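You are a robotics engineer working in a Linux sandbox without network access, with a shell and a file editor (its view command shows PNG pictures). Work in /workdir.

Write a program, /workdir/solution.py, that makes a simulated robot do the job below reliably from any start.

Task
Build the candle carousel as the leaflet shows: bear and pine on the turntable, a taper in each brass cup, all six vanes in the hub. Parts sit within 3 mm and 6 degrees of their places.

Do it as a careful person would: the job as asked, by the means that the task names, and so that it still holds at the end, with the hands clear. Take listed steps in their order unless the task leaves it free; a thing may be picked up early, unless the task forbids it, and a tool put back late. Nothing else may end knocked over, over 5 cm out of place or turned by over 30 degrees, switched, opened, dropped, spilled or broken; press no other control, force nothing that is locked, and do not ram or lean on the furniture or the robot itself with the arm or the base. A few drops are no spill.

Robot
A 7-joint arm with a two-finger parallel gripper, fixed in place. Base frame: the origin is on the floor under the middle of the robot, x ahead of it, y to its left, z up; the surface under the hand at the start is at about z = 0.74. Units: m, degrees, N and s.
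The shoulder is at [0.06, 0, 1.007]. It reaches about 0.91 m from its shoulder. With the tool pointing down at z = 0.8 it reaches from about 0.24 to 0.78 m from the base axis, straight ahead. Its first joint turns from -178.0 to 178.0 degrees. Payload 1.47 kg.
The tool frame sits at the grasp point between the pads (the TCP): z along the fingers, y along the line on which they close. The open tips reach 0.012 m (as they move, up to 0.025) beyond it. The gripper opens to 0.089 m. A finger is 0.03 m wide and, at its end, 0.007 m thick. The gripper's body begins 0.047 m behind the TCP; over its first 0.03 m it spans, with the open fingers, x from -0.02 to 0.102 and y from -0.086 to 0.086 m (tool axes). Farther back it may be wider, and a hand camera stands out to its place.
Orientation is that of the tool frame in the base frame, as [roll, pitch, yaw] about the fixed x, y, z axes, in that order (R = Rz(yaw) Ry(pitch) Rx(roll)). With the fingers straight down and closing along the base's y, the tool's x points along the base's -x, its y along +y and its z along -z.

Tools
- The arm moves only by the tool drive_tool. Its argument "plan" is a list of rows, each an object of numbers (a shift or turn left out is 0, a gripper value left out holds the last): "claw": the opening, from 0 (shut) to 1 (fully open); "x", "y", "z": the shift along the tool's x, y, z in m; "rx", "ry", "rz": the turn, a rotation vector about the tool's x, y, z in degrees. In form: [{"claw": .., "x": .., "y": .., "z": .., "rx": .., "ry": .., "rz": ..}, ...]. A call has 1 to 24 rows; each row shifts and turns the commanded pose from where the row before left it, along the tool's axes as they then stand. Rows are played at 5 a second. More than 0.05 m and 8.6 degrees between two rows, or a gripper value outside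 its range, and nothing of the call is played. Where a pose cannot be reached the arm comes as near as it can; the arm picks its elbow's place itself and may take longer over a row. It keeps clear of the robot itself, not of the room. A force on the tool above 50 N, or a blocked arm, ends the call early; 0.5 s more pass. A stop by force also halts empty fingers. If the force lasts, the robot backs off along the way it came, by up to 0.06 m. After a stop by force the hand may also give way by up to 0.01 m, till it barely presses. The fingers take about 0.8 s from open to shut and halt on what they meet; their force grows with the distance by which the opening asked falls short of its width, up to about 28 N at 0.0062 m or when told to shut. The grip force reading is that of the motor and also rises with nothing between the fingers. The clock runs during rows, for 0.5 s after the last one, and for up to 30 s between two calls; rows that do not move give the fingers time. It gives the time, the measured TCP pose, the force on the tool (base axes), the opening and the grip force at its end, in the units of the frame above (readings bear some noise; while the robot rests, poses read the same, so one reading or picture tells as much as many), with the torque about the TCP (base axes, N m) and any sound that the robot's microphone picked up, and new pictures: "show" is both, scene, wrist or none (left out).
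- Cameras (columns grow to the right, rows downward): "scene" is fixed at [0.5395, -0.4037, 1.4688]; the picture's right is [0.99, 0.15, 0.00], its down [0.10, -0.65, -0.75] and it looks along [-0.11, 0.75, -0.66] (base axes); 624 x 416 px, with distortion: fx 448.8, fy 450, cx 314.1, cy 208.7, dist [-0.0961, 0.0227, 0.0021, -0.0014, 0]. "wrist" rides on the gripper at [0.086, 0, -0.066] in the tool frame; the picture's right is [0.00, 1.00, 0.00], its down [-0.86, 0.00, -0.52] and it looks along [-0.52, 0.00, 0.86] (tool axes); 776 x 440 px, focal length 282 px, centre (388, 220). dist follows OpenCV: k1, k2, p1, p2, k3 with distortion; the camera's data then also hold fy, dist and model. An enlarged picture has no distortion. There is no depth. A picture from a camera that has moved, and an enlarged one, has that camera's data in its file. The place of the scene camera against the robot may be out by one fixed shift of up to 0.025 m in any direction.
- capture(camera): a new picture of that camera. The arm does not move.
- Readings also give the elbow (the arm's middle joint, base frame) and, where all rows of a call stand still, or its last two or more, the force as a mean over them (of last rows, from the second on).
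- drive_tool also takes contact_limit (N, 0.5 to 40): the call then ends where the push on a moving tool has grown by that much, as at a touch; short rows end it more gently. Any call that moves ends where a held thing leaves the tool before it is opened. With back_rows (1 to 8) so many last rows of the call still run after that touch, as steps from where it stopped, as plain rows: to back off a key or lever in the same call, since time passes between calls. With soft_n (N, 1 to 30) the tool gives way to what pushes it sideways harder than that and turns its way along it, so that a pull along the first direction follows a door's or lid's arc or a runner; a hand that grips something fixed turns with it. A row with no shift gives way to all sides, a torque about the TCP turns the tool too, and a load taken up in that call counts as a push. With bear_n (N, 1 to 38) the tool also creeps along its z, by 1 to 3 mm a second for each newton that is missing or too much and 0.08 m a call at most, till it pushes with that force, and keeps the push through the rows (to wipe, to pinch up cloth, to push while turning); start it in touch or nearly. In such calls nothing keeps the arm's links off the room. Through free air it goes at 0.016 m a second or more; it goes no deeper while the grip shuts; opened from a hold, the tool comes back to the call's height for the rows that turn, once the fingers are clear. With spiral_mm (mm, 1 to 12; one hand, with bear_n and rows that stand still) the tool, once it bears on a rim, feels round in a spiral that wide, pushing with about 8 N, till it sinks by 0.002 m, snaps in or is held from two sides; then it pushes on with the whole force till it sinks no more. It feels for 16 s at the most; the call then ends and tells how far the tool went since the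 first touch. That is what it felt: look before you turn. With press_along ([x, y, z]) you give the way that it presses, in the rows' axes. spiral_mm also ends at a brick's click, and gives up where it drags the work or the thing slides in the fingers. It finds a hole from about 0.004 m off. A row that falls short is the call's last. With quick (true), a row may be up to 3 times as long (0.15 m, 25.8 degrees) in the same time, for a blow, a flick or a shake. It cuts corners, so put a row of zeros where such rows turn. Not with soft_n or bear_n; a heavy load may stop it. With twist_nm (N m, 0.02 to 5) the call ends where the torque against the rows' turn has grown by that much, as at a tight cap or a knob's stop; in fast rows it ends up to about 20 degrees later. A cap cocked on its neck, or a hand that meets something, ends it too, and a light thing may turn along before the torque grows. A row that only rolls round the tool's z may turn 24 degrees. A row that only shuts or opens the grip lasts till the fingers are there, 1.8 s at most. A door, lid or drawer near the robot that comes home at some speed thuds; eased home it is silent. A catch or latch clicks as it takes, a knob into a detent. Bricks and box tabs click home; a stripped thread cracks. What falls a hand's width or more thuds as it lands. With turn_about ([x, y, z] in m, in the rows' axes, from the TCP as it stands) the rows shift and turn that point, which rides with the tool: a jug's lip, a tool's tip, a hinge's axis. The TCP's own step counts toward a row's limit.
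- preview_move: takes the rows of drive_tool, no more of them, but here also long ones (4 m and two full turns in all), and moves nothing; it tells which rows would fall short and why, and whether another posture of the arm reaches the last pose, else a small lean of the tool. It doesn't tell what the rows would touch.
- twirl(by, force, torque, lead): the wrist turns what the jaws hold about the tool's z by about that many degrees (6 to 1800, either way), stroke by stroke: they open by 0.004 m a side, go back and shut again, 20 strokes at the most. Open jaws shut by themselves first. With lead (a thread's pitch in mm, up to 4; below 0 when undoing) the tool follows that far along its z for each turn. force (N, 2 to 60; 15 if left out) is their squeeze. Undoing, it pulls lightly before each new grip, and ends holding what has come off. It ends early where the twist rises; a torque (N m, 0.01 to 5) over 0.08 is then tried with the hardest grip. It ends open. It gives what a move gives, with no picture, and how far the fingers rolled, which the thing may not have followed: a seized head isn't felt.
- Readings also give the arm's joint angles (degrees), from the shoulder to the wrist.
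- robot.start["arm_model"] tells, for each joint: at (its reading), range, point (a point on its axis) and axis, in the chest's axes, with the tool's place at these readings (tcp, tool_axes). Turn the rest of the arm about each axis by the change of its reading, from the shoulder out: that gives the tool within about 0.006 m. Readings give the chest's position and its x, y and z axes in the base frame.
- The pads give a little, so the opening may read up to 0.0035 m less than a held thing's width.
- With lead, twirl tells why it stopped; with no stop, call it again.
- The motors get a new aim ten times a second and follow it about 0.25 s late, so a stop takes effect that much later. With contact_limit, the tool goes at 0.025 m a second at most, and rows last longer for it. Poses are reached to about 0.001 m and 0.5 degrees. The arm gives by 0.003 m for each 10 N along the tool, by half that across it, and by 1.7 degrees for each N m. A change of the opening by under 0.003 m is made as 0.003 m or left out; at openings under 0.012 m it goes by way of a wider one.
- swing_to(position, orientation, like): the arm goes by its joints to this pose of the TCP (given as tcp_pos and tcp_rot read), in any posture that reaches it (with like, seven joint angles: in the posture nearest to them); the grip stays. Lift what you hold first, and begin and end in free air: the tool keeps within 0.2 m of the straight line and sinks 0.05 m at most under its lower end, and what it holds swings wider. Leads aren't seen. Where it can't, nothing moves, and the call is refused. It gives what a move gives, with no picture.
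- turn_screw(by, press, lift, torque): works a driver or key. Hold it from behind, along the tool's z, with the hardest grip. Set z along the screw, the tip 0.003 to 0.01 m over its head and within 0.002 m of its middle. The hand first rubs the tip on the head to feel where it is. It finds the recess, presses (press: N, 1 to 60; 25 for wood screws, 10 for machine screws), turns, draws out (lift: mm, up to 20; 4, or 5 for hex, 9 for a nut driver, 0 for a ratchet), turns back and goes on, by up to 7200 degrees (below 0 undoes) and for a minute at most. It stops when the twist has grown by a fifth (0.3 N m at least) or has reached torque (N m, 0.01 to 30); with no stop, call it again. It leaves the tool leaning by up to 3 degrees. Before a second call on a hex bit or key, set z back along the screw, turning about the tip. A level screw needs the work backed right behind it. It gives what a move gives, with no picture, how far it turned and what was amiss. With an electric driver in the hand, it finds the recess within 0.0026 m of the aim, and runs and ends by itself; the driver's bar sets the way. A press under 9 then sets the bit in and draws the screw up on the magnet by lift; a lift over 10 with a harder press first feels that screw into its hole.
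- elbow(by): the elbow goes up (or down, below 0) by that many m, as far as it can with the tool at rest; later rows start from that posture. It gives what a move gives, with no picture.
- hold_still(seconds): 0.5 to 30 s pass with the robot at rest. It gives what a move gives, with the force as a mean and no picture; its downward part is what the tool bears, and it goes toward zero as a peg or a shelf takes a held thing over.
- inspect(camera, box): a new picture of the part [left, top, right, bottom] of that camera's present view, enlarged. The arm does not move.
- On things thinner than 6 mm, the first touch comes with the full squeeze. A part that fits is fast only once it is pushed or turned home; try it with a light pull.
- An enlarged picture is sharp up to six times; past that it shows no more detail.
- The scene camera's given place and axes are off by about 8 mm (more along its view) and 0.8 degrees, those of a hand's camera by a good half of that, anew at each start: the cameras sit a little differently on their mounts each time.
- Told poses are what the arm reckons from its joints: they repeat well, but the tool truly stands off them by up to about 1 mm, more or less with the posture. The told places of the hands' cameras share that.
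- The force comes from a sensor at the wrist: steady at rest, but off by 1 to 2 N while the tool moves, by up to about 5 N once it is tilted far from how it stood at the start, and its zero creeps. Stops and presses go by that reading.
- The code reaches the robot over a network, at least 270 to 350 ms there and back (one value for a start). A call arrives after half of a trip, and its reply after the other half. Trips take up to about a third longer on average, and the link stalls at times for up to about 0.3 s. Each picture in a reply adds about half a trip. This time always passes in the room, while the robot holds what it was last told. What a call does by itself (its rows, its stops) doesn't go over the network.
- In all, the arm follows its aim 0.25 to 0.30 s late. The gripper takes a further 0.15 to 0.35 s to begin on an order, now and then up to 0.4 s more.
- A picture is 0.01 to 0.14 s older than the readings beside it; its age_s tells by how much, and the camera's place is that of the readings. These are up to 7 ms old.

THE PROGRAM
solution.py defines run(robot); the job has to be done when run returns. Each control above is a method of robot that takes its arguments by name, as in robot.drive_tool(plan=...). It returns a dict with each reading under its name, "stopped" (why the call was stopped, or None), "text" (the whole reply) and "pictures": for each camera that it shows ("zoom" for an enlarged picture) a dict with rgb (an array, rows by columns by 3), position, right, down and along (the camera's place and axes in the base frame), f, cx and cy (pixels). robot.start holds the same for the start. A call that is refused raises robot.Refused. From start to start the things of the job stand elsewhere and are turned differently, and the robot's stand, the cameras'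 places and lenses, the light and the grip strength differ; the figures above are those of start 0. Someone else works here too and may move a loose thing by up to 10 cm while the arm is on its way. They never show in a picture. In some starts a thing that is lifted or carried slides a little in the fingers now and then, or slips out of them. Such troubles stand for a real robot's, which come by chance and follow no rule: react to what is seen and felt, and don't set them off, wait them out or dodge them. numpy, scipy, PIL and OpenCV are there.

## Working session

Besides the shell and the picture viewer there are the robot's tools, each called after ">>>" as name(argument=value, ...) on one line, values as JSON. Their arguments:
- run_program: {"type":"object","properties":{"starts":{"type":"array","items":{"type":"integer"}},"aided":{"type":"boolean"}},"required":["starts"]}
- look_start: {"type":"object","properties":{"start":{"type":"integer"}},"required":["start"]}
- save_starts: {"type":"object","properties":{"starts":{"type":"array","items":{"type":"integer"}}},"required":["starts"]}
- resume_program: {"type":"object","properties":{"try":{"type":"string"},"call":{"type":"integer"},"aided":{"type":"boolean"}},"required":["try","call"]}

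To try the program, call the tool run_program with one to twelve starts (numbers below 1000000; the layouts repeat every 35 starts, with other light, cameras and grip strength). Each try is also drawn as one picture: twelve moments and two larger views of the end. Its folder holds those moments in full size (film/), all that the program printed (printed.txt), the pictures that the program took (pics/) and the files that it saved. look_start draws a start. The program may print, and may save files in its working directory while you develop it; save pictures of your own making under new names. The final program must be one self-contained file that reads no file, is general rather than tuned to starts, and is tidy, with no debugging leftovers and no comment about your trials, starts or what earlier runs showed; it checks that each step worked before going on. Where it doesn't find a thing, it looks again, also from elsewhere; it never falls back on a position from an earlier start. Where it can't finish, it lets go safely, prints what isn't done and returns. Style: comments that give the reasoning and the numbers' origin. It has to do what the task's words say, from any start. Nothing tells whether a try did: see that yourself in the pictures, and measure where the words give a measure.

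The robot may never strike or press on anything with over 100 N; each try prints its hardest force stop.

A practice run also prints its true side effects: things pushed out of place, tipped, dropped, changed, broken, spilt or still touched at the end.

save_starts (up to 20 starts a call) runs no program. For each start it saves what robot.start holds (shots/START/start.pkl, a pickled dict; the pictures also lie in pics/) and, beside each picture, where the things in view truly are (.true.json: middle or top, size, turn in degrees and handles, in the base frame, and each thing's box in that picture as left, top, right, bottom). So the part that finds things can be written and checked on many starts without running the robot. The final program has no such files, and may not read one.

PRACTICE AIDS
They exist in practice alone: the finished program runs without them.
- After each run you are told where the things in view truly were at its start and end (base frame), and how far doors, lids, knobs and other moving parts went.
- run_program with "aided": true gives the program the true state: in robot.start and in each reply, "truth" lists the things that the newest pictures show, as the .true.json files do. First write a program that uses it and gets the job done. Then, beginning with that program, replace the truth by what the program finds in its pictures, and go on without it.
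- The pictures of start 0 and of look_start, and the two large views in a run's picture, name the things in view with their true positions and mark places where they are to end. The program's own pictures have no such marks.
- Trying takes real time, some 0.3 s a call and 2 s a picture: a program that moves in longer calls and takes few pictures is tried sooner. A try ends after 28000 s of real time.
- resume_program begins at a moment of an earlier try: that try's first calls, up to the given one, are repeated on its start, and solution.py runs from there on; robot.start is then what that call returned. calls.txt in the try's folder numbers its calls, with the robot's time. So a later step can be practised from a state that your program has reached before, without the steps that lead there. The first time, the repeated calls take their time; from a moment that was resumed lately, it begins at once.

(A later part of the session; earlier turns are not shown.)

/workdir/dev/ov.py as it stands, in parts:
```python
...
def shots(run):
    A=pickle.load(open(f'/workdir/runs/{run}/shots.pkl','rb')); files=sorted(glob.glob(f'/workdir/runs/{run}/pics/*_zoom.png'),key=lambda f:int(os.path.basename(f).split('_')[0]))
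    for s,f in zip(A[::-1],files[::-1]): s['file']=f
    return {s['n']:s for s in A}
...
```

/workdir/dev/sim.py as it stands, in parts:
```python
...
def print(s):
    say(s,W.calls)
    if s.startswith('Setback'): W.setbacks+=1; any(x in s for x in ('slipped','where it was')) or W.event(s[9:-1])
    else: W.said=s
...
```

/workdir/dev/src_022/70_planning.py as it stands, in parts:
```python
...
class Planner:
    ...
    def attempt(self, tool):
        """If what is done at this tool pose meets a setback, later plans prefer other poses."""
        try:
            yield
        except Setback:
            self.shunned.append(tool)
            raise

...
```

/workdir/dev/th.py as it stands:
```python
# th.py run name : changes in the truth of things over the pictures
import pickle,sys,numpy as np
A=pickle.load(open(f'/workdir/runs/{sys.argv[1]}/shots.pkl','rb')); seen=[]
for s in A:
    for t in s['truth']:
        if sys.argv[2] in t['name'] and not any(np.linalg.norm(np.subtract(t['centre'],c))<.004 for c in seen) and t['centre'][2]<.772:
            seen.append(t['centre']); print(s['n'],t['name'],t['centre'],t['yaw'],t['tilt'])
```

>>> run_program(starts=[194,195,196,197,199,201,202,203,204,206,209,211], aided=true)

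```text
start 194: the program ran to its end; ended at 2008 s after 1062 calls; force stops 0; side effects: none; picture: runs/022_start194/film.png
truly, at the start (base frame, m): carousel base middle [0.403, 0.34, 0.779], turned -130.0 degrees; carousel turntable middle [0.015, 0.627, 0.815], turned 32.0 degrees; fretwork bear middle [0.353, 0.548, 0.762], turned -135.0 degrees; fretwork pine middle [0.137, 0.677, 0.774], turned -95.0 degrees; beeswax taper middle [0.629, -0.04, 0.788], turned -48.0 degrees; beeswax taper middle [0.669, -0.003, 0.788], turned -48.0 degrees; beeswax taper middle [0.71, 0.034, 0.788], turned -48.0 degrees; vane hub middle [0.557, 0.045, 0.749], turned 175.0 degrees; carousel vane middle [0.158, 0.403, 0.763], turned 142.0 degrees; carousel vane middle [0.197, 0.454, 0.763], turned 142.0 degrees; carousel vane middle [0.079, 0.515, 0.747], turned 43.0 degrees; carousel vane middle [0.806, -0.015, 0.747], turned 42.0 degrees; carousel vane middle [0.632, 0.181, 0.747], turned -152.0 degrees; carousel vane middle [0.749, 0.205, 0.747], turned 51.0 degrees; vane holder middle [0.229, 0.43, 0.752], turned 142.0 degrees
truly, at the end (base frame, m): carousel base middle [0.403, 0.34, 0.779], turned -130.0 degrees; carousel turntable middle [0.403, 0.339, 0.843], turned 137.0 degrees; fretwork bear middle [0.429, 0.31, 0.796], turned -134.0 degrees; fretwork pine middle [0.375, 0.367, 0.808], turned 45.0 degrees; beeswax taper middle [0.474, 0.28, 0.807], turned -88.0 degrees; beeswax taper middle [0.315, 0.307, 0.807], turned 123.0 degrees; beeswax taper middle [0.419, 0.433, 0.807], turned 39.0 degrees; vane hub middle [0.403, 0.34, 0.912], turned -43.0 degrees; carousel vane middle [0.455, 0.292, 0.921], turned -43.0 degrees; carousel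 vane middle [0.335, 0.319, 0.921], turned -163.0 degrees; carousel vane middle [0.419, 0.409, 0.921], turned 77.0 degrees; carousel vane middle [0.471, 0.361, 0.921], turned 17.0 degrees; carousel vane middle [0.351, 0.388, 0.921], turned 137.0 degrees; carousel vane middle [0.387, 0.271, 0.921], turned -103.0 degrees; vane holder middle [0.499, 0.173, 0.752], turned -45.0 degrees
solution.py:2681: UserWarning: Gimbal lock detected. Setting third angle to zero since it is not possible to uniquely determine all angles.
  log(f"    plan {part.kind.name} cost {P.cost:.1f} {dt:.1f}s",*(() if P.grasp is None else (f"grasp {ps(P.grasp.tool)} w{P.grasp.width*1e3:.1f}",'seat' if P.goal.home else 'TABLE',ps(P.goal.pose))))
The carousel is built.

start 195: the program ran to its end; ended at 1771 s after 842 calls; force stops 0; side effects: none; picture: runs/022_start195/film.png
truly, at the start (base frame, m): carousel base middle [0.375, -0.06, 0.779], turned -91.0 degrees; carousel turntable middle [0.429, 0.375, 0.815], turned 40.0 degrees; fretwork bear middle [0.651, 0.173, 0.762], turned -135.0 degrees; fretwork pine middle [0.597, -0.006, 0.774], turned -99.0 degrees; beeswax taper middle [0.357, -0.469, 0.788], turned -100.0 degrees; beeswax taper middle [0.411, -0.478, 0.788], turned -100.0 degrees; beeswax taper middle [0.465, -0.488, 0.788], turned -100.0 degrees; vane hub middle [0.372, -0.389, 0.749], turned -88.0 degrees; carousel vane middle [0.296, 0.168, 0.763], turned 92.0 degrees; carousel vane middle [0.378, 0.209, 0.747], turned 16.0 degrees; carousel vane middle [0.542, 0.13, 0.747], turned 177.0 degrees; carousel vane middle [0.31, -0.27, 0.763], turned -90.0 degrees; carousel vane middle [0.553, -0.36, 0.747], turned -105.0 degrees; carousel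 vane middle [0.416, -0.301, 0.747], turned -14.0 degrees; vane holder middle [0.375, -0.23, 0.752], turned -90.0 degrees; candle block middle [0.411, -0.478, 0.751], turned -10.0 degrees
truly, at the end (base frame, m): carousel base middle [0.375, -0.06, 0.779], turned -91.0 degrees; carousel turntable middle [0.374, -0.06, 0.843], turned 79.0 degrees; fretwork bear middle [0.364, -0.098, 0.796], turned 169.0 degrees; fretwork pine middle [0.382, -0.021, 0.808], turned -9.0 degrees; beeswax taper middle [0.468, -0.063, 0.807], turned -9.0 degrees; beeswax taper middle [0.33, 0.022, 0.807], turned -116.0 degrees; beeswax taper middle [0.325, -0.14, 0.807], turned -164.0 degrees; vane hub middle [0.374, -0.06, 0.912], turned -42.0 degrees; carousel vane middle [0.36, -0.13, 0.921], turned -102.0 degrees; carousel vane middle [0.427, -0.107, 0.921], turned -42.0 degrees; carousel vane middle [0.306, -0.083, 0.921], turned -162.0 degrees; carousel vane middle [0.388, 0.009, 0.921], turned 78.0 degrees; carousel vane middle [0.32, -0.014, 0.921], turned 138.0 degrees; carousel vane middle [0.441, -0.038, 0.921], turned 18.0 degrees; vane holder middle [0.363, 0.13, 0.752], turned 92.0 degrees; carousel leaflet middle [0.751, -0.107, 0.873], turned -82.0 degrees
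The carousel is built.

start 196: the program ran to its end; ended at 1804 s after 888 calls; force stops 0; side effects: none; picture: runs/022_start196/film.png
truly, at the start (base frame, m): carousel base middle [0.335, 0.348, 0.779], turned -44.0 degrees; carousel turntable middle [-0.009, 0.578, 0.815], turned 21.0 degrees; fretwork bear middle [0.202, 0.673, 0.762], turned -140.0 degrees; fretwork pine middle [0.156, 0.77, 0.774], turned 10.0 degrees; beeswax taper middle [0.589, 0.013, 0.788], turned -42.0 degrees; beeswax taper middle [0.626, 0.054, 0.788], turned -42.0 degrees; beeswax taper middle [0.663, 0.094, 0.788], turned -42.0 degrees; vane hub middle [0.728, 0.252, 0.749], turned 6.0 degrees; carousel vane middle [0.115, 0.473, 0.763], turned 131.0 degrees; carousel vane middle [0.299, 0.597, 0.747], turned -63.0 degrees; carousel vane middle [0.212, 0.559, 0.763], turned 131.0 degrees; carousel vane middle [0.511, 0.103, 0.747], turned 152.0 degrees; carousel vane middle [0.588, 0.335, 0.747], turned -19.0 degrees; carousel vane middle [0.535, -0.018, 0.747], turned -51.0 degrees; vane holder middle [0.19, 0.486, 0.752], turned 131.0 degrees
truly, at the end (base frame, m): carousel base middle [0.335, 0.348, 0.779], turned -44.0 degrees; carousel turntable middle [0.336, 0.348, 0.843], turned -38.0 degrees; fretwork bear middle [0.306, 0.375, 0.796], turned 53.0 degrees; fretwork pine middle [0.366, 0.324, 0.808], turned 52.0 degrees; beeswax taper middle [0.245, 0.37, 0.807], turned 149.0 degrees; beeswax taper middle [0.4, 0.416, 0.807], turned -54.0 degrees; beeswax taper middle [0.363, 0.258, 0.807], turned 10.0 degrees; vane hub middle [0.336, 0.348, 0.912], turned 83.0 degrees; carousel vane middle [0.345, 0.418, 0.921], turned 83.0 degrees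; carousel vane middle [0.27, 0.321, 0.921], turned -157.0 degrees; carousel vane middle [0.392, 0.306, 0.921], turned -37.0 degrees; carousel vane middle [0.401, 0.376, 0.921], turned 23.0 degrees; carousel vane middle [0.327, 0.278, 0.921], turned -97.0 degrees; carousel vane middle [0.279, 0.391, 0.921], turned 143.0 degrees; vane holder middle [0.463, 0.208, 0.752], turned -45.0 degrees; carousel leaflet middle [0.605, 0.562, 0.873], turned -44.0 degrees
The carousel is built.

start 197: the program ran to its end; ended at 1731 s after 804 calls; force stops 0; side effects: none; picture: runs/022_start197/film.png
truly, at the start (base frame, m): carousel base middle [0.412, 0.257, 0.779], turned -46.0 degrees; carousel turntable middle [0.189, 0.583, 0.815], turned -39.0 degrees; fretwork bear middle [0.283, 0.683, 0.762], turned 166.0 degrees; fretwork pine middle [0.394, 0.625, 0.774], turned -12.0 degrees; beeswax taper middle [0.754, -0.059, 0.788], turned -14.0 degrees; beeswax taper middle [0.768, -0.006, 0.788], turned -14.0 degrees; beeswax taper middle [0.782, 0.047, 0.788], turned -14.0 degrees; vane hub middle [0.622, 0.016, 0.749], turned 141.0 degrees; carousel vane middle [0.228, 0.361, 0.752], turned 38.0 degrees; carousel vane middle [0.316, 0.465, 0.748], turned -17.0 degrees; carousel vane middle [0.496, 0.459, 0.747], turned -54.0 degrees; carousel vane middle [0.516, 0.064, 0.763], turned -45.0 degrees; carousel vane middle [0.562, 0.11, 0.763], turned -45.0 degrees; carousel vane middle [0.695, 0.232, 0.747], turned 17.0 degrees; vane holder middle [0.283, 0.375, 0.752], turned 132.0 degrees; vane holder middle [0.534, 0.138, 0.752], turned -45.0 degrees
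truly, at the end (base frame, m): carousel base middle [0.412, 0.257, 0.779], turned -47.0 degrees; carousel turntable middle [0.412, 0.256, 0.843], turned 126.0 degrees; fretwork bear middle [0.432, 0.222, 0.796], turned -148.0 degrees; fretwork pine middle [0.389, 0.289, 0.808], turned -142.0 degrees; beeswax taper middle [0.312, 0.345, 0.749], turned -48.0 degrees; beeswax taper middle [0.322, 0.284, 0.807], turned 59.0 degrees; beeswax taper middle [0.433, 0.165, 0.807], turned -156.0 degrees; vane hub middle [0.622, 0.016, 0.749], turned 141.0 degrees; carousel vane middle [0.116, 0.537, 0.747], turned -32.0 degrees; carousel vane middle [0.316, 0.465, 0.748], turned -17.0 degrees; carousel vane middle [0.496, 0.459, 0.747], turned -54.0 degrees; carousel vane middle [0.516, 0.064, 0.763], turned -45.0 degrees; carousel vane middle [0.562, 0.11, 0.763], turned -45.0 degrees; carousel vane middle [0.695, 0.232, 0.747], turned 17.0 degrees; vane holder middle [0.283, 0.375, 0.752], turned 132.0 degrees
Not built in: taper, hub, vane.

start 199: the program ran to its end; ended at 1510 s after 727 calls; force stops 0; side effects: none; picture: runs/022_start199/film.png
truly, at the start (base frame, m): carousel base middle [0.42, 0.28, 0.779], turned 50.0 degrees; carousel turntable middle [0.086, 0.54, 0.815], turned 159.0 degrees; fretwork bear middle [0.253, 0.67, 0.762], turned -76.0 degrees; fretwork pine middle [0.228, 0.584, 0.774], turned -109.0 degrees; beeswax taper middle [0.724, -0.025, 0.788], turned -62.0 degrees; beeswax taper middle [0.772, 0.001, 0.788], turned -62.0 degrees; beeswax taper middle [0.821, 0.027, 0.788], turned -62.0 degrees; vane hub middle [0.772, -0.157, 0.749], turned 75.0 degrees; carousel vane middle [0.178, 0.374, 0.763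], turned 134.0 degrees; carousel vane middle [0.225, 0.419, 0.763], turned 134.0 degrees; carousel vane middle [0.356, 0.501, 0.747], turned -29.0 degrees; carousel vane middle [0.633, 0.072, 0.763], turned -7.0 degrees; carousel vane middle [0.641, 0.136, 0.763], turned -7.0 degrees; carousel vane middle [0.711, 0.27, 0.747], turned -71.0 degrees; vane holder middle [0.253, 0.39, 0.752], turned 134.0 degrees; vane holder middle [0.602, 0.142, 0.752], turned -7.0 degrees
truly, at the end (base frame, m): carousel base middle [0.42, 0.28, 0.779], turned 50.0 degrees; carousel turntable middle [0.42, 0.279, 0.843], turned 127.0 degrees; fretwork bear middle [0.441, 0.246, 0.796], turned -143.0 degrees; fretwork pine middle [0.396, 0.311, 0.808], turned -142.0 degrees; beeswax taper middle [0.348, 0.34, 0.807], turned 15.0 degrees; beeswax taper middle [0.404, 0.188, 0.807], turned 112.0 degrees; beeswax taper middle [0.508, 0.312, 0.807], turned 169.0 degrees; vane hub middle [0.42, 0.279, 0.912], turned -110.0 degrees; carousel vane middle [0.374, 0.333, 0.921], turned 130.0 degrees; carousel vane middle [0.49, 0.292, 0.921], turned 10.0 degrees; carousel vane middle [0.35, 0.266, 0.921], turned -170.0 degrees; carousel vane middle [0.444, 0.346, 0.921], turned 70.0 degrees; carousel vane middle [0.396, 0.212, 0.921], turned -110.0 degrees; carousel vane middle [0.466, 0.225, 0.921], turned -50.0 degrees; vane holder middle [0.252, 0.39, 0.752], turned 134.0 degrees; vane holder middle [0.602, 0.142, 0.752], turned -8.0 degrees
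The carousel is built.

start 201: the program ran to its end; ended at 1419 s after 695 calls; force stops 0; side effects: none; picture: runs/022_start201/film.png
truly, at the start (base frame, m): carousel base middle [0.463, 0.247, 0.779], turned -44.0 degrees; carousel turntable middle [0.087, 0.591, 0.815], turned 145.0 degrees; fretwork bear middle [0.24, 0.563, 0.762], turned 173.0 degrees; fretwork pine middle [0.348, 0.645, 0.774], turned 103.0 degrees; beeswax taper middle [0.793, -0.096, 0.788], turned -28.0 degrees; beeswax taper middle [0.818, -0.047, 0.788], turned -28.0 degrees; beeswax taper middle [0.844, 0.002, 0.788], turned -28.0 degrees; vane hub middle [0.687, 0.22, 0.749], turned 32.0 degrees; carousel vane middle [0.189, 0.435, 0.747], turned -126.0 degrees; carousel vane middle [0.419, 0.498, 0.747], turned -38.0 degrees; carousel vane middle [0.318, 0.444, 0.763], turned 133.0 degrees; carousel vane middle [0.66, -0.056, 0.747], turned -142.0 degrees; carousel vane middle [0.558, 0.025, 0.747], turned 11.0 degrees; carousel vane middle [0.64, 0.11, 0.763], turned -51.0 degrees; vane holder middle [0.298, 0.371, 0.752], turned 133.0 degrees; vane holder middle [0.564, 0.1, 0.752], turned -51.0 degrees
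truly, at the end (base frame, m): carousel base middle [0.463, 0.247, 0.779], turned -44.0 degrees; carousel turntable middle [0.463, 0.246, 0.843], turned 120.0 degrees; fretwork bear middle [0.48, 0.21, 0.796], turned -150.0 degrees; fretwork pine middle [0.444, 0.28, 0.808], turned -150.0 degrees; beeswax taper middle [0.373, 0.269, 0.807], turned -130.0 degrees; beeswax taper middle [0.528, 0.314, 0.807], turned 169.0 degrees; beeswax taper middle [0.49, 0.156, 0.807], turned -160.0 degrees; vane hub middle [0.463, 0.246, 0.912], turned 66.0 degrees; carousel vane middle [0.534, 0.253, 0.921], turned 6.0 degrees; carousel vane middle [0.492, 0.311, 0.921], turned 66.0 degrees; carousel vane middle [0.393, 0.239, 0.921], turned -174.0 degrees; carousel vane middle [0.434, 0.181, 0.921], turned -114.0 degrees; carousel vane middle [0.504, 0.188, 0.921], turned -54.0 degrees; carousel vane middle [0.422, 0.304, 0.921], turned 126.0 degrees; vane holder middle [0.567, 0.102, 0.752], turned -51.0 degrees; vane holder middle [0.298, 0.371, 0.752], turned 133.0 degrees
The carousel is built.

start 202: the program ran to its end; ended at 1444 s after 728 calls; force stops 0; side effects: none; picture: runs/022_start202/film.png
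truly, at the start (base frame, m): carousel base middle [0.399, 0.383, 0.779], turned -133.0 degrees; carousel turntable middle [-0.032, 0.589, 0.815], turned 48.0 degrees; fretwork bear middle [0.241, 0.547, 0.762], turned 135.0 degrees; fretwork pine middle [0.153, 0.542, 0.774], turned -22.0 degrees; beeswax taper middle [0.638, -0.011, 0.788], turned -46.0 degrees; beeswax taper middle [0.678, 0.028, 0.788], turned -46.0 degrees; beeswax taper middle [0.717, 0.066, 0.788], turned -46.0 degrees; vane hub middle [0.58, 0.094, 0.749], turned 5.0 degrees; carousel vane middle [0.22, 0.305, 0.747], turned 2.0 degrees; carousel vane middle [0.107, 0.491, 0.747], turned -49.0 degrees; carousel vane middle [0.052, 0.713, 0.747], turned 161.0 degrees; carousel vane middle [0.717, 0.27, 0.747], turned -33.0 degrees; carousel vane middle [0.456, 0.145, 0.763], turned -45.0 degrees; carousel vane middle [0.564, 0.314, 0.747], turned 54.0 degrees; vane holder middle [0.173, 0.428, 0.752], turned 135.0 degrees; vane holder middle [0.428, 0.173, 0.752], turned -45.0 degrees
truly, at the end (base frame, m): carousel base middle [0.399, 0.383, 0.779], turned -133.0 degrees; carousel turntable middle [0.4, 0.383, 0.843], turned 138.0 degrees; fretwork bear middle [0.426, 0.353, 0.796], turned -132.0 degrees; fretwork pine middle [0.37, 0.409, 0.808], turned 49.0 degrees; beeswax taper middle [0.468, 0.319, 0.807], turned 62.0 degrees; beeswax taper middle [0.422, 0.475, 0.807], turned -59.0 degrees; beeswax taper middle [0.309, 0.356, 0.807], turned 116.0 degrees; vane hub middle [0.4, 0.383, 0.912], turned 75.0 degrees; carousel vane middle [0.382, 0.314, 0.921], turned -105.0 degrees; carousel vane middle [0.418, 0.451, 0.921], turned 75.0 degrees; carousel vane middle [0.35, 0.433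, 0.921], turned 135.0 degrees; carousel vane middle [0.45, 0.332, 0.921], turned -45.0 degrees; carousel vane middle [0.468, 0.401, 0.921], turned 15.0 degrees; carousel vane middle [0.331, 0.364, 0.921], turned -165.0 degrees; vane holder middle [0.173, 0.428, 0.752], turned 135.0 degrees; carousel leaflet middle [0.572, 0.571, 0.873], turned -49.0 degrees
The carousel is built.

start 203: the program ran to its end; ended at 2546 s after 1292 calls; force stops 0; side effects: none; picture: runs/022_start203/film.png
truly, at the start (base frame, m): carousel base middle [0.309, 0.305, 0.779], turned -49.0 degrees; carousel turntable middle [0.009, 0.604, 0.815], turned -138.0 degrees; fretwork bear middle [0.279, 0.701, 0.762], turned 56.0 degrees; fretwork pine middle [0.173, 0.748, 0.774], turned -20.0 degrees; beeswax taper middle [0.531, -0.047, 0.788], turned -50.0 degrees; beeswax taper middle [0.573, -0.011, 0.788], turned -50.0 degrees; beeswax taper middle [0.615, 0.024, 0.788], turned -50.0 degrees; vane hub middle [0.737, 0.153, 0.749], turned -55.0 degrees; carousel vane middle [0.096, 0.415, 0.749], turned 38.0 degrees; carousel vane middle [0.222, 0.604, 0.747], turned -1.0 degrees; carousel vane middle [0.191, 0.502, 0.763], turned 135.0 degrees; carousel vane middle [0.446, 0.045, 0.747], turned 88.0 degrees; carousel vane middle [0.619, 0.162, 0.747], turned -116.0 degrees; carousel vane middle [0.348, 0.519, 0.747], turned 127.0 degrees; vane holder middle [0.428, 0.173, 0.752], turned -45.0 degrees; candle block middle [0.573, -0.011, 0.751], turned 40.0 degrees
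truly, at the end (base frame, m): carousel base middle [0.309, 0.305, 0.779], turned -49.0 degrees; carousel turntable middle [0.309, 0.305, 0.843], turned -40.0 degrees; fretwork bear middle [0.337, 0.277, 0.796], turned -132.0 degrees; fretwork pine middle [0.279, 0.331, 0.808], turned 51.0 degrees; beeswax taper middle [0.221, 0.336, 0.807], turned -69.0 degrees; beeswax taper middle [0.506, 0.241, 0.749], turned 36.0 degrees; beeswax taper middle [0.381, 0.366, 0.807], turned 12.0 degrees; vane hub middle [0.737, 0.153, 0.749], turned -55.0 degrees; carousel vane middle [0.096, 0.415, 0.749], turned 38.0 degrees; carousel vane middle [0.222, 0.604, 0.747], turned -1.0 degrees; carousel vane middle [0.191, 0.502, 0.763], turned 135.0 degrees; carousel vane middle [0.446, 0.045, 0.747], turned 88.0 degrees; carousel vane middle [0.619, 0.162, 0.747], turned -116.0 degrees; carousel vane middle [0.348, 0.519, 0.747], turned 127.0 degrees; vane holder middle [0.428, 0.173, 0.752], turned -45.0 degrees; carousel leaflet middle [0.597, 0.548, 0.873], turned -52.0 degrees
solution.py:2681: UserWarning: Gimbal lock detected. Setting third angle to zero since it is not possible to uniquely determine all angles.
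  log(f"    plan {part.kind.name} cost {P.cost:.1f} {dt:.1f}s",*(() if P.grasp is None else (f"grasp {ps(P.grasp.tool)} w{P.grasp.width*1e3:.1f}",'seat' if P.goal.home else 'TABLE',ps(P.goal.pose))))
Not built in: taper, hub, vane.

start 204: the program ran to its end; ended at 2043 s after 643 calls; force stops 0; side effects: none; picture: runs/022_start204/film.png
truly, at the start (base frame, m): carousel base middle [0.304, 0.39, 0.779], turned -44.0 degrees; carousel turntable middle [0.008, 0.711, 0.815], turned 140.0 degrees; fretwork bear middle [0.173, 0.81, 0.762], turned 157.0 degrees; fretwork pine middle [0.269, 0.683, 0.774], turned 22.0 degrees; beeswax taper middle [0.546, 0.033, 0.788], turned -44.0 degrees; beeswax taper middle [0.584, 0.073, 0.788], turned -44.0 degrees; beeswax taper middle [0.622, 0.112, 0.788], turned -44.0 degrees; vane hub middle [0.701, 0.024, 0.749], turned -115.0 degrees; carousel vane middle [0.055, 0.48, 0.763], turned 137.0 degrees; carousel vane middle [0.099, 0.527, 0.763], turned 137.0 degrees; carousel vane middle [0.203, 0.627, 0.747], turned 122.0 degrees; carousel vane middle [0.575, 0.377, 0.747], turned -135.0 degrees; carousel vane middle [0.451, 0.117, 0.747], turned 117.0 degrees; carousel vane middle [0.645, 0.263, 0.747], turned 19.0 degrees; candle block middle [0.584, 0.073, 0.751], turned 46.0 degrees; vane holder middle [0.428, 0.244, 0.752], turned -45.0 degrees
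truly, at the end (base frame, m): carousel base middle [0.304, 0.39, 0.779], turned -44.0 degrees; carousel turntable middle [0.277, 0.463, 0.858], turned -25.0 degrees; fretwork bear middle [0.173, 0.81, 0.762], turned 157.0 degrees; fretwork pine middle [0.269, 0.683, 0.774], turned 22.0 degrees; beeswax taper middle [0.546, 0.033, 0.788], turned -44.0 degrees; beeswax taper middle [0.584, 0.073, 0.788], turned -44.0 degrees; beeswax taper middle [0.622, 0.112, 0.788], turned -44.0 degrees; vane hub middle [0.701, 0.024, 0.749], turned -115.0 degrees; carousel vane middle [0.055, 0.48, 0.763], turned 137.0 degrees; carousel vane middle [0.099, 0.527, 0.763], turned 137.0 degrees; carousel vane middle [0.203, 0.627, 0.747], turned 122.0 degrees; carousel vane middle [0.575, 0.377, 0.747], turned -135.0 degrees; carousel vane middle [0.451, 0.117, 0.747], turned 117.0 degrees; carousel vane middle [0.645, 0.263, 0.747], turned 19.0 degrees; candle block middle [0.584, 0.073, 0.751], turned 46.0 degrees; vane holder middle [0.428, 0.244, 0.752], turned -45.0 degrees
Not built in: turntable, bear, pine, taper, hub, vane.

start 206: the program ran to its end; ended at 1218 s after 616 calls; force stops 0; side effects: none; picture: runs/022_start206/film.png
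truly, at the start (base frame, m): carousel base middle [0.295, 0.303, 0.779], turned -46.0 degrees; carousel turntable middle [-0.054, 0.605, 0.815], turned 105.0 degrees; fretwork bear middle [0.289, 0.72, 0.762], turned 1.0 degrees; fretwork pine middle [0.048, 0.759, 0.774], turned 162.0 degrees; beeswax taper middle [0.525, -0.033, 0.788], turned -47.0 degrees; beeswax taper middle [0.565, 0.004, 0.788], turned -47.0 degrees; beeswax taper middle [0.605, 0.041, 0.788], turned -47.0 degrees; vane hub middle [0.781, 0.012, 0.749], turned 46.0 degrees; carousel vane middle [0.056, 0.468, 0.747], turned -17.0 degrees; carousel vane middle [0.315, 0.509, 0.747], turned 125.0 degrees; carousel vane middle [0.16, 0.557, 0.747], turned -145.0 degrees; carousel vane middle [0.458, 0.096, 0.751], turned 52.0 degrees; carousel vane middle [0.743, 0.188, 0.747], turned 104.0 degrees; carousel vane middle [0.551, 0.28, 0.747], turned 71.0 degrees; vane holder middle [0.173, 0.428, 0.752], turned 135.0 degrees
truly, at the end (base frame, m): carousel base middle [0.295, 0.302, 0.779], turned -46.0 degrees; carousel turntable middle [0.295, 0.302, 0.843], turned 146.0 degrees; fretwork bear middle [0.326, 0.277, 0.796], turned -125.0 degrees; fretwork pine middle [0.262, 0.324, 0.808], turned -125.0 degrees; beeswax taper middle [0.317, 0.211, 0.807], turned -5.0 degrees; beeswax taper middle [0.204, 0.328, 0.807], turned 147.0 degrees; beeswax taper middle [0.362, 0.368, 0.807], turned -33.0 degrees; vane hub middle [0.295, 0.302, 0.912], turned -96.0 degrees; carousel vane middle [0.353, 0.26, 0.921], turned -36.0 degrees; carousel vane middle [0.238, 0.344, 0.921], turned 144.0 degrees; carousel vane middle [0.303, 0.373, 0.921], turned 84.0 degrees; carousel vane middle [0.288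, 0.232, 0.921], turned -96.0 degrees; carousel vane middle [0.23, 0.273, 0.921], turned -156.0 degrees; carousel vane middle [0.36, 0.331, 0.921], turned 24.0 degrees; vane holder middle [0.442, 0.148, 0.752], turned -79.0 degrees; carousel leaflet middle [0.564, 0.592, 0.873], turned -59.0 degrees
The carousel is built.

start 209: the program ran to its end; ended at 1832 s after 898 calls; force stops 0; side effects: none; picture: runs/022_start209/film.png
truly, at the start (base frame, m): carousel base middle [0.301, 0.281, 0.779], turned 47.0 degrees; carousel turntable middle [0.057, 0.566, 0.815], turned 138.0 degrees; fretwork bear middle [-0.019, 0.646, 0.762], turned -3.0 degrees; fretwork pine middle [0.33, 0.609, 0.774], turned -3.0 degrees; beeswax taper middle [0.549, -0.066, 0.788], turned -52.0 degrees; beeswax taper middle [0.592, -0.032, 0.788], turned -52.0 degrees; beeswax taper middle [0.635, 0.002, 0.788], turned -52.0 degrees; vane hub middle [0.593, 0.36, 0.749], turned 137.0 degrees; carousel vane middle [0.193, 0.638, 0.747], turned 70.0 degrees; carousel vane middle [0.172, 0.47, 0.763], turned 129.0 degrees; carousel vane middle [0.375, 0.504, 0.747], turned -101.0 degrees; carousel vane middle [0.478, 0.347, 0.747], turned 150.0 degrees; carousel vane middle [0.503, 0.115, 0.751], turned -141.0 degrees; carousel vane middle [0.667, 0.204, 0.747], turned 83.0 degrees; vane holder middle [0.466, 0.153, 0.752], turned -16.0 degrees; vane holder middle [0.197, 0.439, 0.752], turned 129.0 degrees
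truly, at the end (base frame, m): carousel base middle [0.301, 0.281, 0.779], turned 47.0 degrees; carousel turntable middle [0.301, 0.28, 0.843], turned -40.0 degrees; fretwork bear middle [0.273, 0.309, 0.796], turned 49.0 degrees; fretwork pine middle [0.33, 0.255, 0.808], turned -131.0 degrees; beeswax taper middle [0.28, 0.189, 0.807], turned -5.0 degrees; beeswax taper middle [0.231, 0.344, 0.807], turned -94.0 degrees; beeswax taper middle [0.391, 0.309, 0.807], turned 85.0 degrees; vane hub middle [0.301, 0.28, 0.912], turned 79.0 degrees; carousel vane middle [0.368, 0.303, 0.921], turned 19.0 degrees; carousel vane middle [0.248, 0.327, 0.921], turned 139.0 degrees; carousel vane middle [0.234, 0.258, 0.921], turned -161.0 degrees; carousel vane middle [0.315, 0.35, 0.921], turned 79.0 degrees; carousel vane middle [0.287, 0.211, 0.921], turned -101.0 degrees; carousel vane middle [0.354, 0.233, 0.921], turned -41.0 degrees; vane holder middle [0.197, 0.439, 0.752], turned 129.0 degrees
The carousel is built.

start 211: the program ran to its end; ended at 2312 s after 1232 calls; force stops 0; side effects: none; picture: runs/022_start211/film.png
truly, at the start (base frame, m): carousel base middle [0.392, 0.321, 0.779], turned -41.0 degrees; carousel turntable middle [0.061, 0.612, 0.815], turned 46.0 degrees; fretwork bear middle [0.254, 0.652, 0.762], turned 26.0 degrees; fretwork pine middle [0.109, 0.723, 0.774], turned -123.0 degrees; beeswax taper middle [0.603, -0.023, 0.788], turned -59.0 degrees; beeswax taper middle [0.65, 0.005, 0.788], turned -59.0 degrees; beeswax taper middle [0.697, 0.034, 0.788], turned -59.0 degrees; vane hub middle [0.621, 0.343, 0.749], turned 137.0 degrees; carousel vane middle [0.132, 0.457, 0.747], turned 153.0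 degrees; carousel vane middle [0.346, 0.573, 0.747], turned -35.0 degrees; carousel vane middle [0.277, 0.508, 0.763], turned 134.0 degrees; carousel vane middle [0.507, 0.086, 0.763], turned -53.0 degrees; carousel vane middle [0.559, 0.125, 0.763], turned -53.0 degrees; carousel vane middle [0.612, 0.163, 0.763], turned -53.0 degrees; vane holder middle [0.536, 0.156, 0.752], turned -53.0 degrees; vane holder middle [0.258, 0.434, 0.752], turned 134.0 degrees
truly, at the end (base frame, m): carousel base middle [0.391, 0.318, 0.779], turned -43.0 degrees; carousel turntable middle [0.391, 0.318, 0.843], turned 134.0 degrees; fretwork bear middle [0.415, 0.287, 0.796], turned -135.0 degrees; fretwork pine middle [0.364, 0.347, 0.808], turned 42.0 degrees; beeswax taper middle [0.418, 0.229, 0.807], turned 170.0 degrees; beeswax taper middle [0.454, 0.387, 0.807], turned -99.0 degrees; beeswax taper middle [0.299, 0.339, 0.807], turned 19.0 degrees; vane hub middle [0.39, 0.318, 0.912], turned -165.0 degrees; carousel vane middle [0.44, 0.268, 0.921], turned -45.0 degrees; carousel vane middle [0.409, 0.386, 0.921], turned 75.0 degrees; carousel vane middle [0.322, 0.3, 0.921], turned -165.0 degrees; carousel vane middle [0.34, 0.368, 0.921], turned 135.0 degrees; carousel vane middle [0.372, 0.249, 0.921], turned -105.0 degrees; carousel vane middle [0.459, 0.336, 0.921], turned 15.0 degrees; vane holder middle [0.259, 0.435, 0.752], turned 134.0 degrees; vane holder middle [0.536, 0.155, 0.752], turned -53.0 degrees
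solution.py:2681: UserWarning: Gimbal lock detected. Setting third angle to zero since it is not possible to uniquely determine all angles.
  log(f"    plan {part.kind.name} cost {P.cost:.1f} {dt:.1f}s",*(() if P.grasp is None else (f"grasp {ps(P.grasp.tool)} w{P.grasp.width*1e3:.1f}",'seat' if P.goal.home else 'TABLE',ps(P.goal.pose))))
The carousel is built.
```

```bash
cd /workdir; for d in runs/022_*; do echo "== $d"; grep "PRINT" $d/log.txt | sed 's/PRINT //; s/Setback: //' | cut -c1-100 | awk '{k=$0; sub(/ t [0-9.]+ call [0-9]+$/,"",k); if (k==p) n++; else { if (n>0) print "    x" n " more"; print "  " $0; n=0}; p=k} END {if (n>0) print "    x" n " more"}' | head -14; done
```

```text
== runs/022_start194
  CHAOS drops pine at [200.0, 580.0, 874.0] r_base 314 inside 216 t 0 call 169
  the pine slipped out of the fingers. t 336.2 call 172
  no loose pine is to be seen. t 458.6 call 242
    x4 more
  CHAOS drops taper at [598.0, 198.0, 1001.0] r_base 241 inside 223 t 0 call 658
  the taper slipped out of the fingers. t 1244.0 call 661
  a vane is no longer where it was. t 1825.6 call 965
  The carousel is built. t 2008.0 call 1062
== runs/022_start195
  a turntable is no longer where it was. t 168.3 call 66
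  CHAOS drops taper at [415.0, -470.0, 996.0] r_base 411 inside 179 t 0 call 290
  the taper slipped out of the fingers. t 601.2 call 293
  there is no way to take the taper. t 757.7 call 365
    x2 more
  The carousel is built. t 1770.7 call 842
== runs/022_start196
  CHAOS drops pine at [401.0, 301.0, 976.0] r_base 81 inside 162 t 0 call 162
  the pine slipped out of the fingers. t 316.8 call 165
  a vane is no longer where it was. t 593.8 call 301
  CHAOS drops pine at [36.0, 599.0, 855.0] r_base 391 inside 115 t 0 call 443
  the pine slipped out of the fingers. t 911.5 call 446
  The carousel is built. t 1803.9 call 888
== runs/022_start197
  CHAOS drops taper at [380.0, 292.0, 1017.0] r_base 47 inside 138 t 0 call 207
  the taper slipped out of the fingers. t 422.9 call 210
  CHAOS drops vane at [144.0, 517.0, 871.0] r_base 373 inside 128 t 0 call 329
  the vane slipped out of the fingers. t 697.4 call 332
  there is no way to take the taper. t 929.5 call 408
    x10 more
  Not built in: taper, hub, vane. t 1731.3 call 804
== runs/022_start199
  CHAOS drops bear at [104.0, 526.0, 818.0] r_base 400 inside 104 t 0 call 96
  the bear slipped out of the fingers. t 216.2 call 99
  CHAOS drops vane at [631.0, 95.0, 1028.0] r_base 281 inside 168 t 0 call 504
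  the vane slipped out of the fingers. t 1047.4 call 507
  a vane is no longer where it was. t 1382.8 call 661
  The carousel is built. t 1509.5 call 727
== runs/022_start201
  a bear is no longer where it was. t 170.3 call 81
  CHAOS drops pine at [348.0, 645.0, 826.0] r_base 416 inside 290 t 0 call 166
  the pine slipped out of the fingers. t 327.1 call 169
  CHAOS drops vane at [295.0, 502.0, 974.0] r_base 307 inside 228 t 0 call 543
  the vane slipped out of the fingers. t 1111.0 call 546
  the vane does not sit in the fingers as it should. t 1278.1 call 622
  The carousel is built. t 1418.8 call 695
== runs/022_start202
  CHAOS drops pine at [547.0, 24.0, 861.0] r_base 386 inside 123 t 0 call 169
  the pine slipped out of the fingers. t 318.0 call 172
  CHAOS drops vane at [109.0, 506.0, 958.0] r_base 316 inside 154 t 0 call 458
  the vane slipped out of the fingers. t 902.1 call 461
  the vane does not go into its seat. t 1297.8 call 652
  The carousel is built. t 1444.1 call 728
== runs/022_start203
  CHAOS drops taper at [545.0, 204.0, 990.0] r_base 256 inside 247 t 0 call 195
  the taper slipped out of the fingers. t 403.3 call 198
  CHAOS drops taper at [519.0, 264.0, 991.0] r_base 213 inside 272 t 0 call 277
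  the taper slipped out of the fingers. t 566.6 call 280
  there is no way to take the taper. t 727.2 call 370
    x4 more
  the fingers did not shut on the taper. t 1452.4 call 727
  there is no way to take the taper. t 1704.7 call 871
    x11 more
  Not built in: taper, hub, vane. t 2545.6 call 1292
== runs/022_start204
  CHAOS drops turntable at [293.0, 416.0, 920.0] r_base 29 inside 161 t 0 call 66
  the turntable slipped out of the fingers. t 139.0 call 69
  no loose turntable is to be seen. t 278.5 call 122
    x10 more
  Not built in: turntable, bear, pine, taper, hub, vane. t 2043.0 call 643
== runs/022_start206
  CHAOS drops turntable at [-37.0, 623.0, 906.0] r_base 461 inside 144 t 0 call 61
  the turntable slipped out of the fingers. t 134.1 call 64
  the fingers did not shut on the vane. t 839.0 call 428
  The carousel is built. t 1217.7 call 616
== runs/022_start209
  the turntable slipped out of the fingers. t 138.8 call 63
  CHAOS drops pine at [374.0, 289.0, 971.0] r_base 74 inside 188 t 0 call 181
  the pine slipped out of the fingers. t 358.6 call 184
  CHAOS drops pine at [207.0, 440.0, 988.0] r_base 185 inside 178 t 0 call 287
  the pine slipped out of the fingers. t 571.9 call 290
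  the vane slipped out of the fingers. t 1482.9 call 731
    x1 more
  The carousel is built. t 1831.6 call 898
== runs/022_start211
  CHAOS drops taper at [606.0, 10.0, 989.0] r_base 377 inside 109 t 0 call 170
  the taper slipped out of the fingers. t 322.7 call 173
  the taper does not go into its seat. t 729.0 call 384
    x3 more
  there is no way to take the taper. t 1535.1 call 841
  CHAOS drops taper at [429.0, 223.0, 990.0] r_base 102 inside 135 t 0 call 896
  the taper slipped out of the fingers. t 1667.8 call 899
  The carousel is built. t 2312.3 call 1232
```

```bash
cd /workdir; cat dev/lg.sh dev/at.py dev/crop.py | head -40; for r in 197 203 195 211; do echo == $r; dev/py th.py 022_start$r taper | grep -v " 0$" | tail -5; done
```

```text
#!/bin/sh
# lg.sh run from_regex to_regex : condensed log
grep -v '^      #' /workdir/runs/$1/log.txt | sed -n "/${2:-.}/,/${3:-ZZZZ}/p" | sed -e 's/  */ /g' -e 's/\[ /[/g' -e 's/ 0\.[0-9]s$//' -e 's/-0\.0\([],]\)/0\1/g' -e 's/\.0\([],]\)/\1/g' -e 's/vs expected//' -e 's/TRUTH/T/' -e 's/, /,/g' | cut -c1-${W:-150}
# at.py run name from to : list pictures in which the truth of that thing is in view, with its size in pixels
from ov import *
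run=sys.argv[1]; A=shots(run); out=[]
for n,s in sorted(A.items()):
    if int(sys.argv[3])<=n<=int(sys.argv[4]):
        for t in s['truth']:
            if sys.argv[2] in t['name']:
                C=s['told']@s['lens']; X=apply(inv(C),np.array(t['centre'])); px=X[:2]/X[2]*s['f']+s['centre']
                if (px>0).all() and (px<(776,440)).all(): out.append(f"{n}:({px[0]:.0f},{px[1]:.0f})x{s['f']/X[2]/1000:.1f}")
print(*out)
# crop.py cols half(m) run:x,y,z:n,n,n ... -> v.jpg crops round a point
from ov import *
ims=[]; half=float(sys.argv[2])
for a in sys.argv[3:]:
    run,p,ns=a.split(':'); A=shots(run); p=np.array(eval(p))
    for n in eval(ns+','):
        v=view_of(run,A[n]); px,d=v.project(p); k=130/(half*v.f/d)
        im=cv2.warpAffine(v.rgb[:,:,::-1],np.array([[k,0,130-k*px[0]],[0,k,130-k*px[1]]]),(260,260),flags=cv2.INTER_CUBIC); cv2.putText(im,str(n),(3,14),0,.5,(255,255,255)); ims.append(im)
mont(ims,int(sys.argv[1]),'v.jpg')
== 197
215 beeswax taper [0.312, 0.345, 0.749] -48.0 90
== 203
202 beeswax taper [0.516, 0.247, 0.749] 34.0 90
284 beeswax taper [0.506, 0.241, 0.749] 36.0 90
284 beeswax taper [0.589, 0.3, 0.749] -65.0 90
710 beeswax taper [0.058, 0.483, 0.749] -101.0 90
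732 beeswax taper [0.099, 0.534, 0.749] 90.0 90
== 195
298 beeswax taper [0.407, -0.521, 0.763] 107.0 116
545 beeswax taper [0.32, 0.381, 0.749] -162.0 90
== 211
178 beeswax taper [0.54, 0.023, 0.749] 39.0 90
903 beeswax taper [0.479, 0.2, 0.749] -82.0 90
954 beeswax taper [0.524, 0.023, 0.749] -11.0 90
```

```bash
cd /workdir; dev/py - <<'EOF'
from ov import *
for r,a,b in (('022_start197',395,408),('022_start203',355,370),('022_start203',855,871),('022_start195',350,365),('022_start211',825,841),('022_start204',70,122)):
    A=shots(r); print(r,[(n,round(A[n]['f'])) for n in sorted(A) if a<=n<=b])
EOF
```

```text
022_start197 [(396, 396), (398, 385), (402, 282), (403, 912), (407, 282), (408, 1319)]
022_start203 [(356, 514), (358, 649), (360, 500), (364, 282), (365, 696), (369, 282), (370, 969)]
022_start203 [(860, 532), (865, 282), (866, 789), (870, 282), (871, 923)]
022_start195 [(354, 636), (359, 282), (360, 1682), (362, 282), (363, 1682), (365, 1608)]
022_start211 [(827, 1676), (831, 282), (832, 1695), (836, 282), (837, 1077), (841, 1127)]
022_start204 [(74, 282), (76, 282), (78, 282), (80, 282), (82, 282), (84, 282), (86, 282), (88, 282), (90, 282), (92, 282), (94, 519), (96, 623), (98, 510), (100, 496), (102, 629), (104, 450), (106, 426), (108, 389), (110, 389), (112, 409), (114, 369), (116, 384), (118, 425), (120, 361), (122, 400)]
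```

```bash
cd /workdir; dev/py crop.py 5 0.09 022_start197:.312,.345,.749:402,407 022_start203:.506,.241,.749:364,369,865 022_start195:.407,-.521,.763:359,362 022_start211:.524,.023,.749:831,836 022_start204:.277,.463,.82:94; cp dev/v.jpg dev/v1.jpg; dev/py ov.py 022_start204 3 94r 96r 98r
```

```text
(no output)
```

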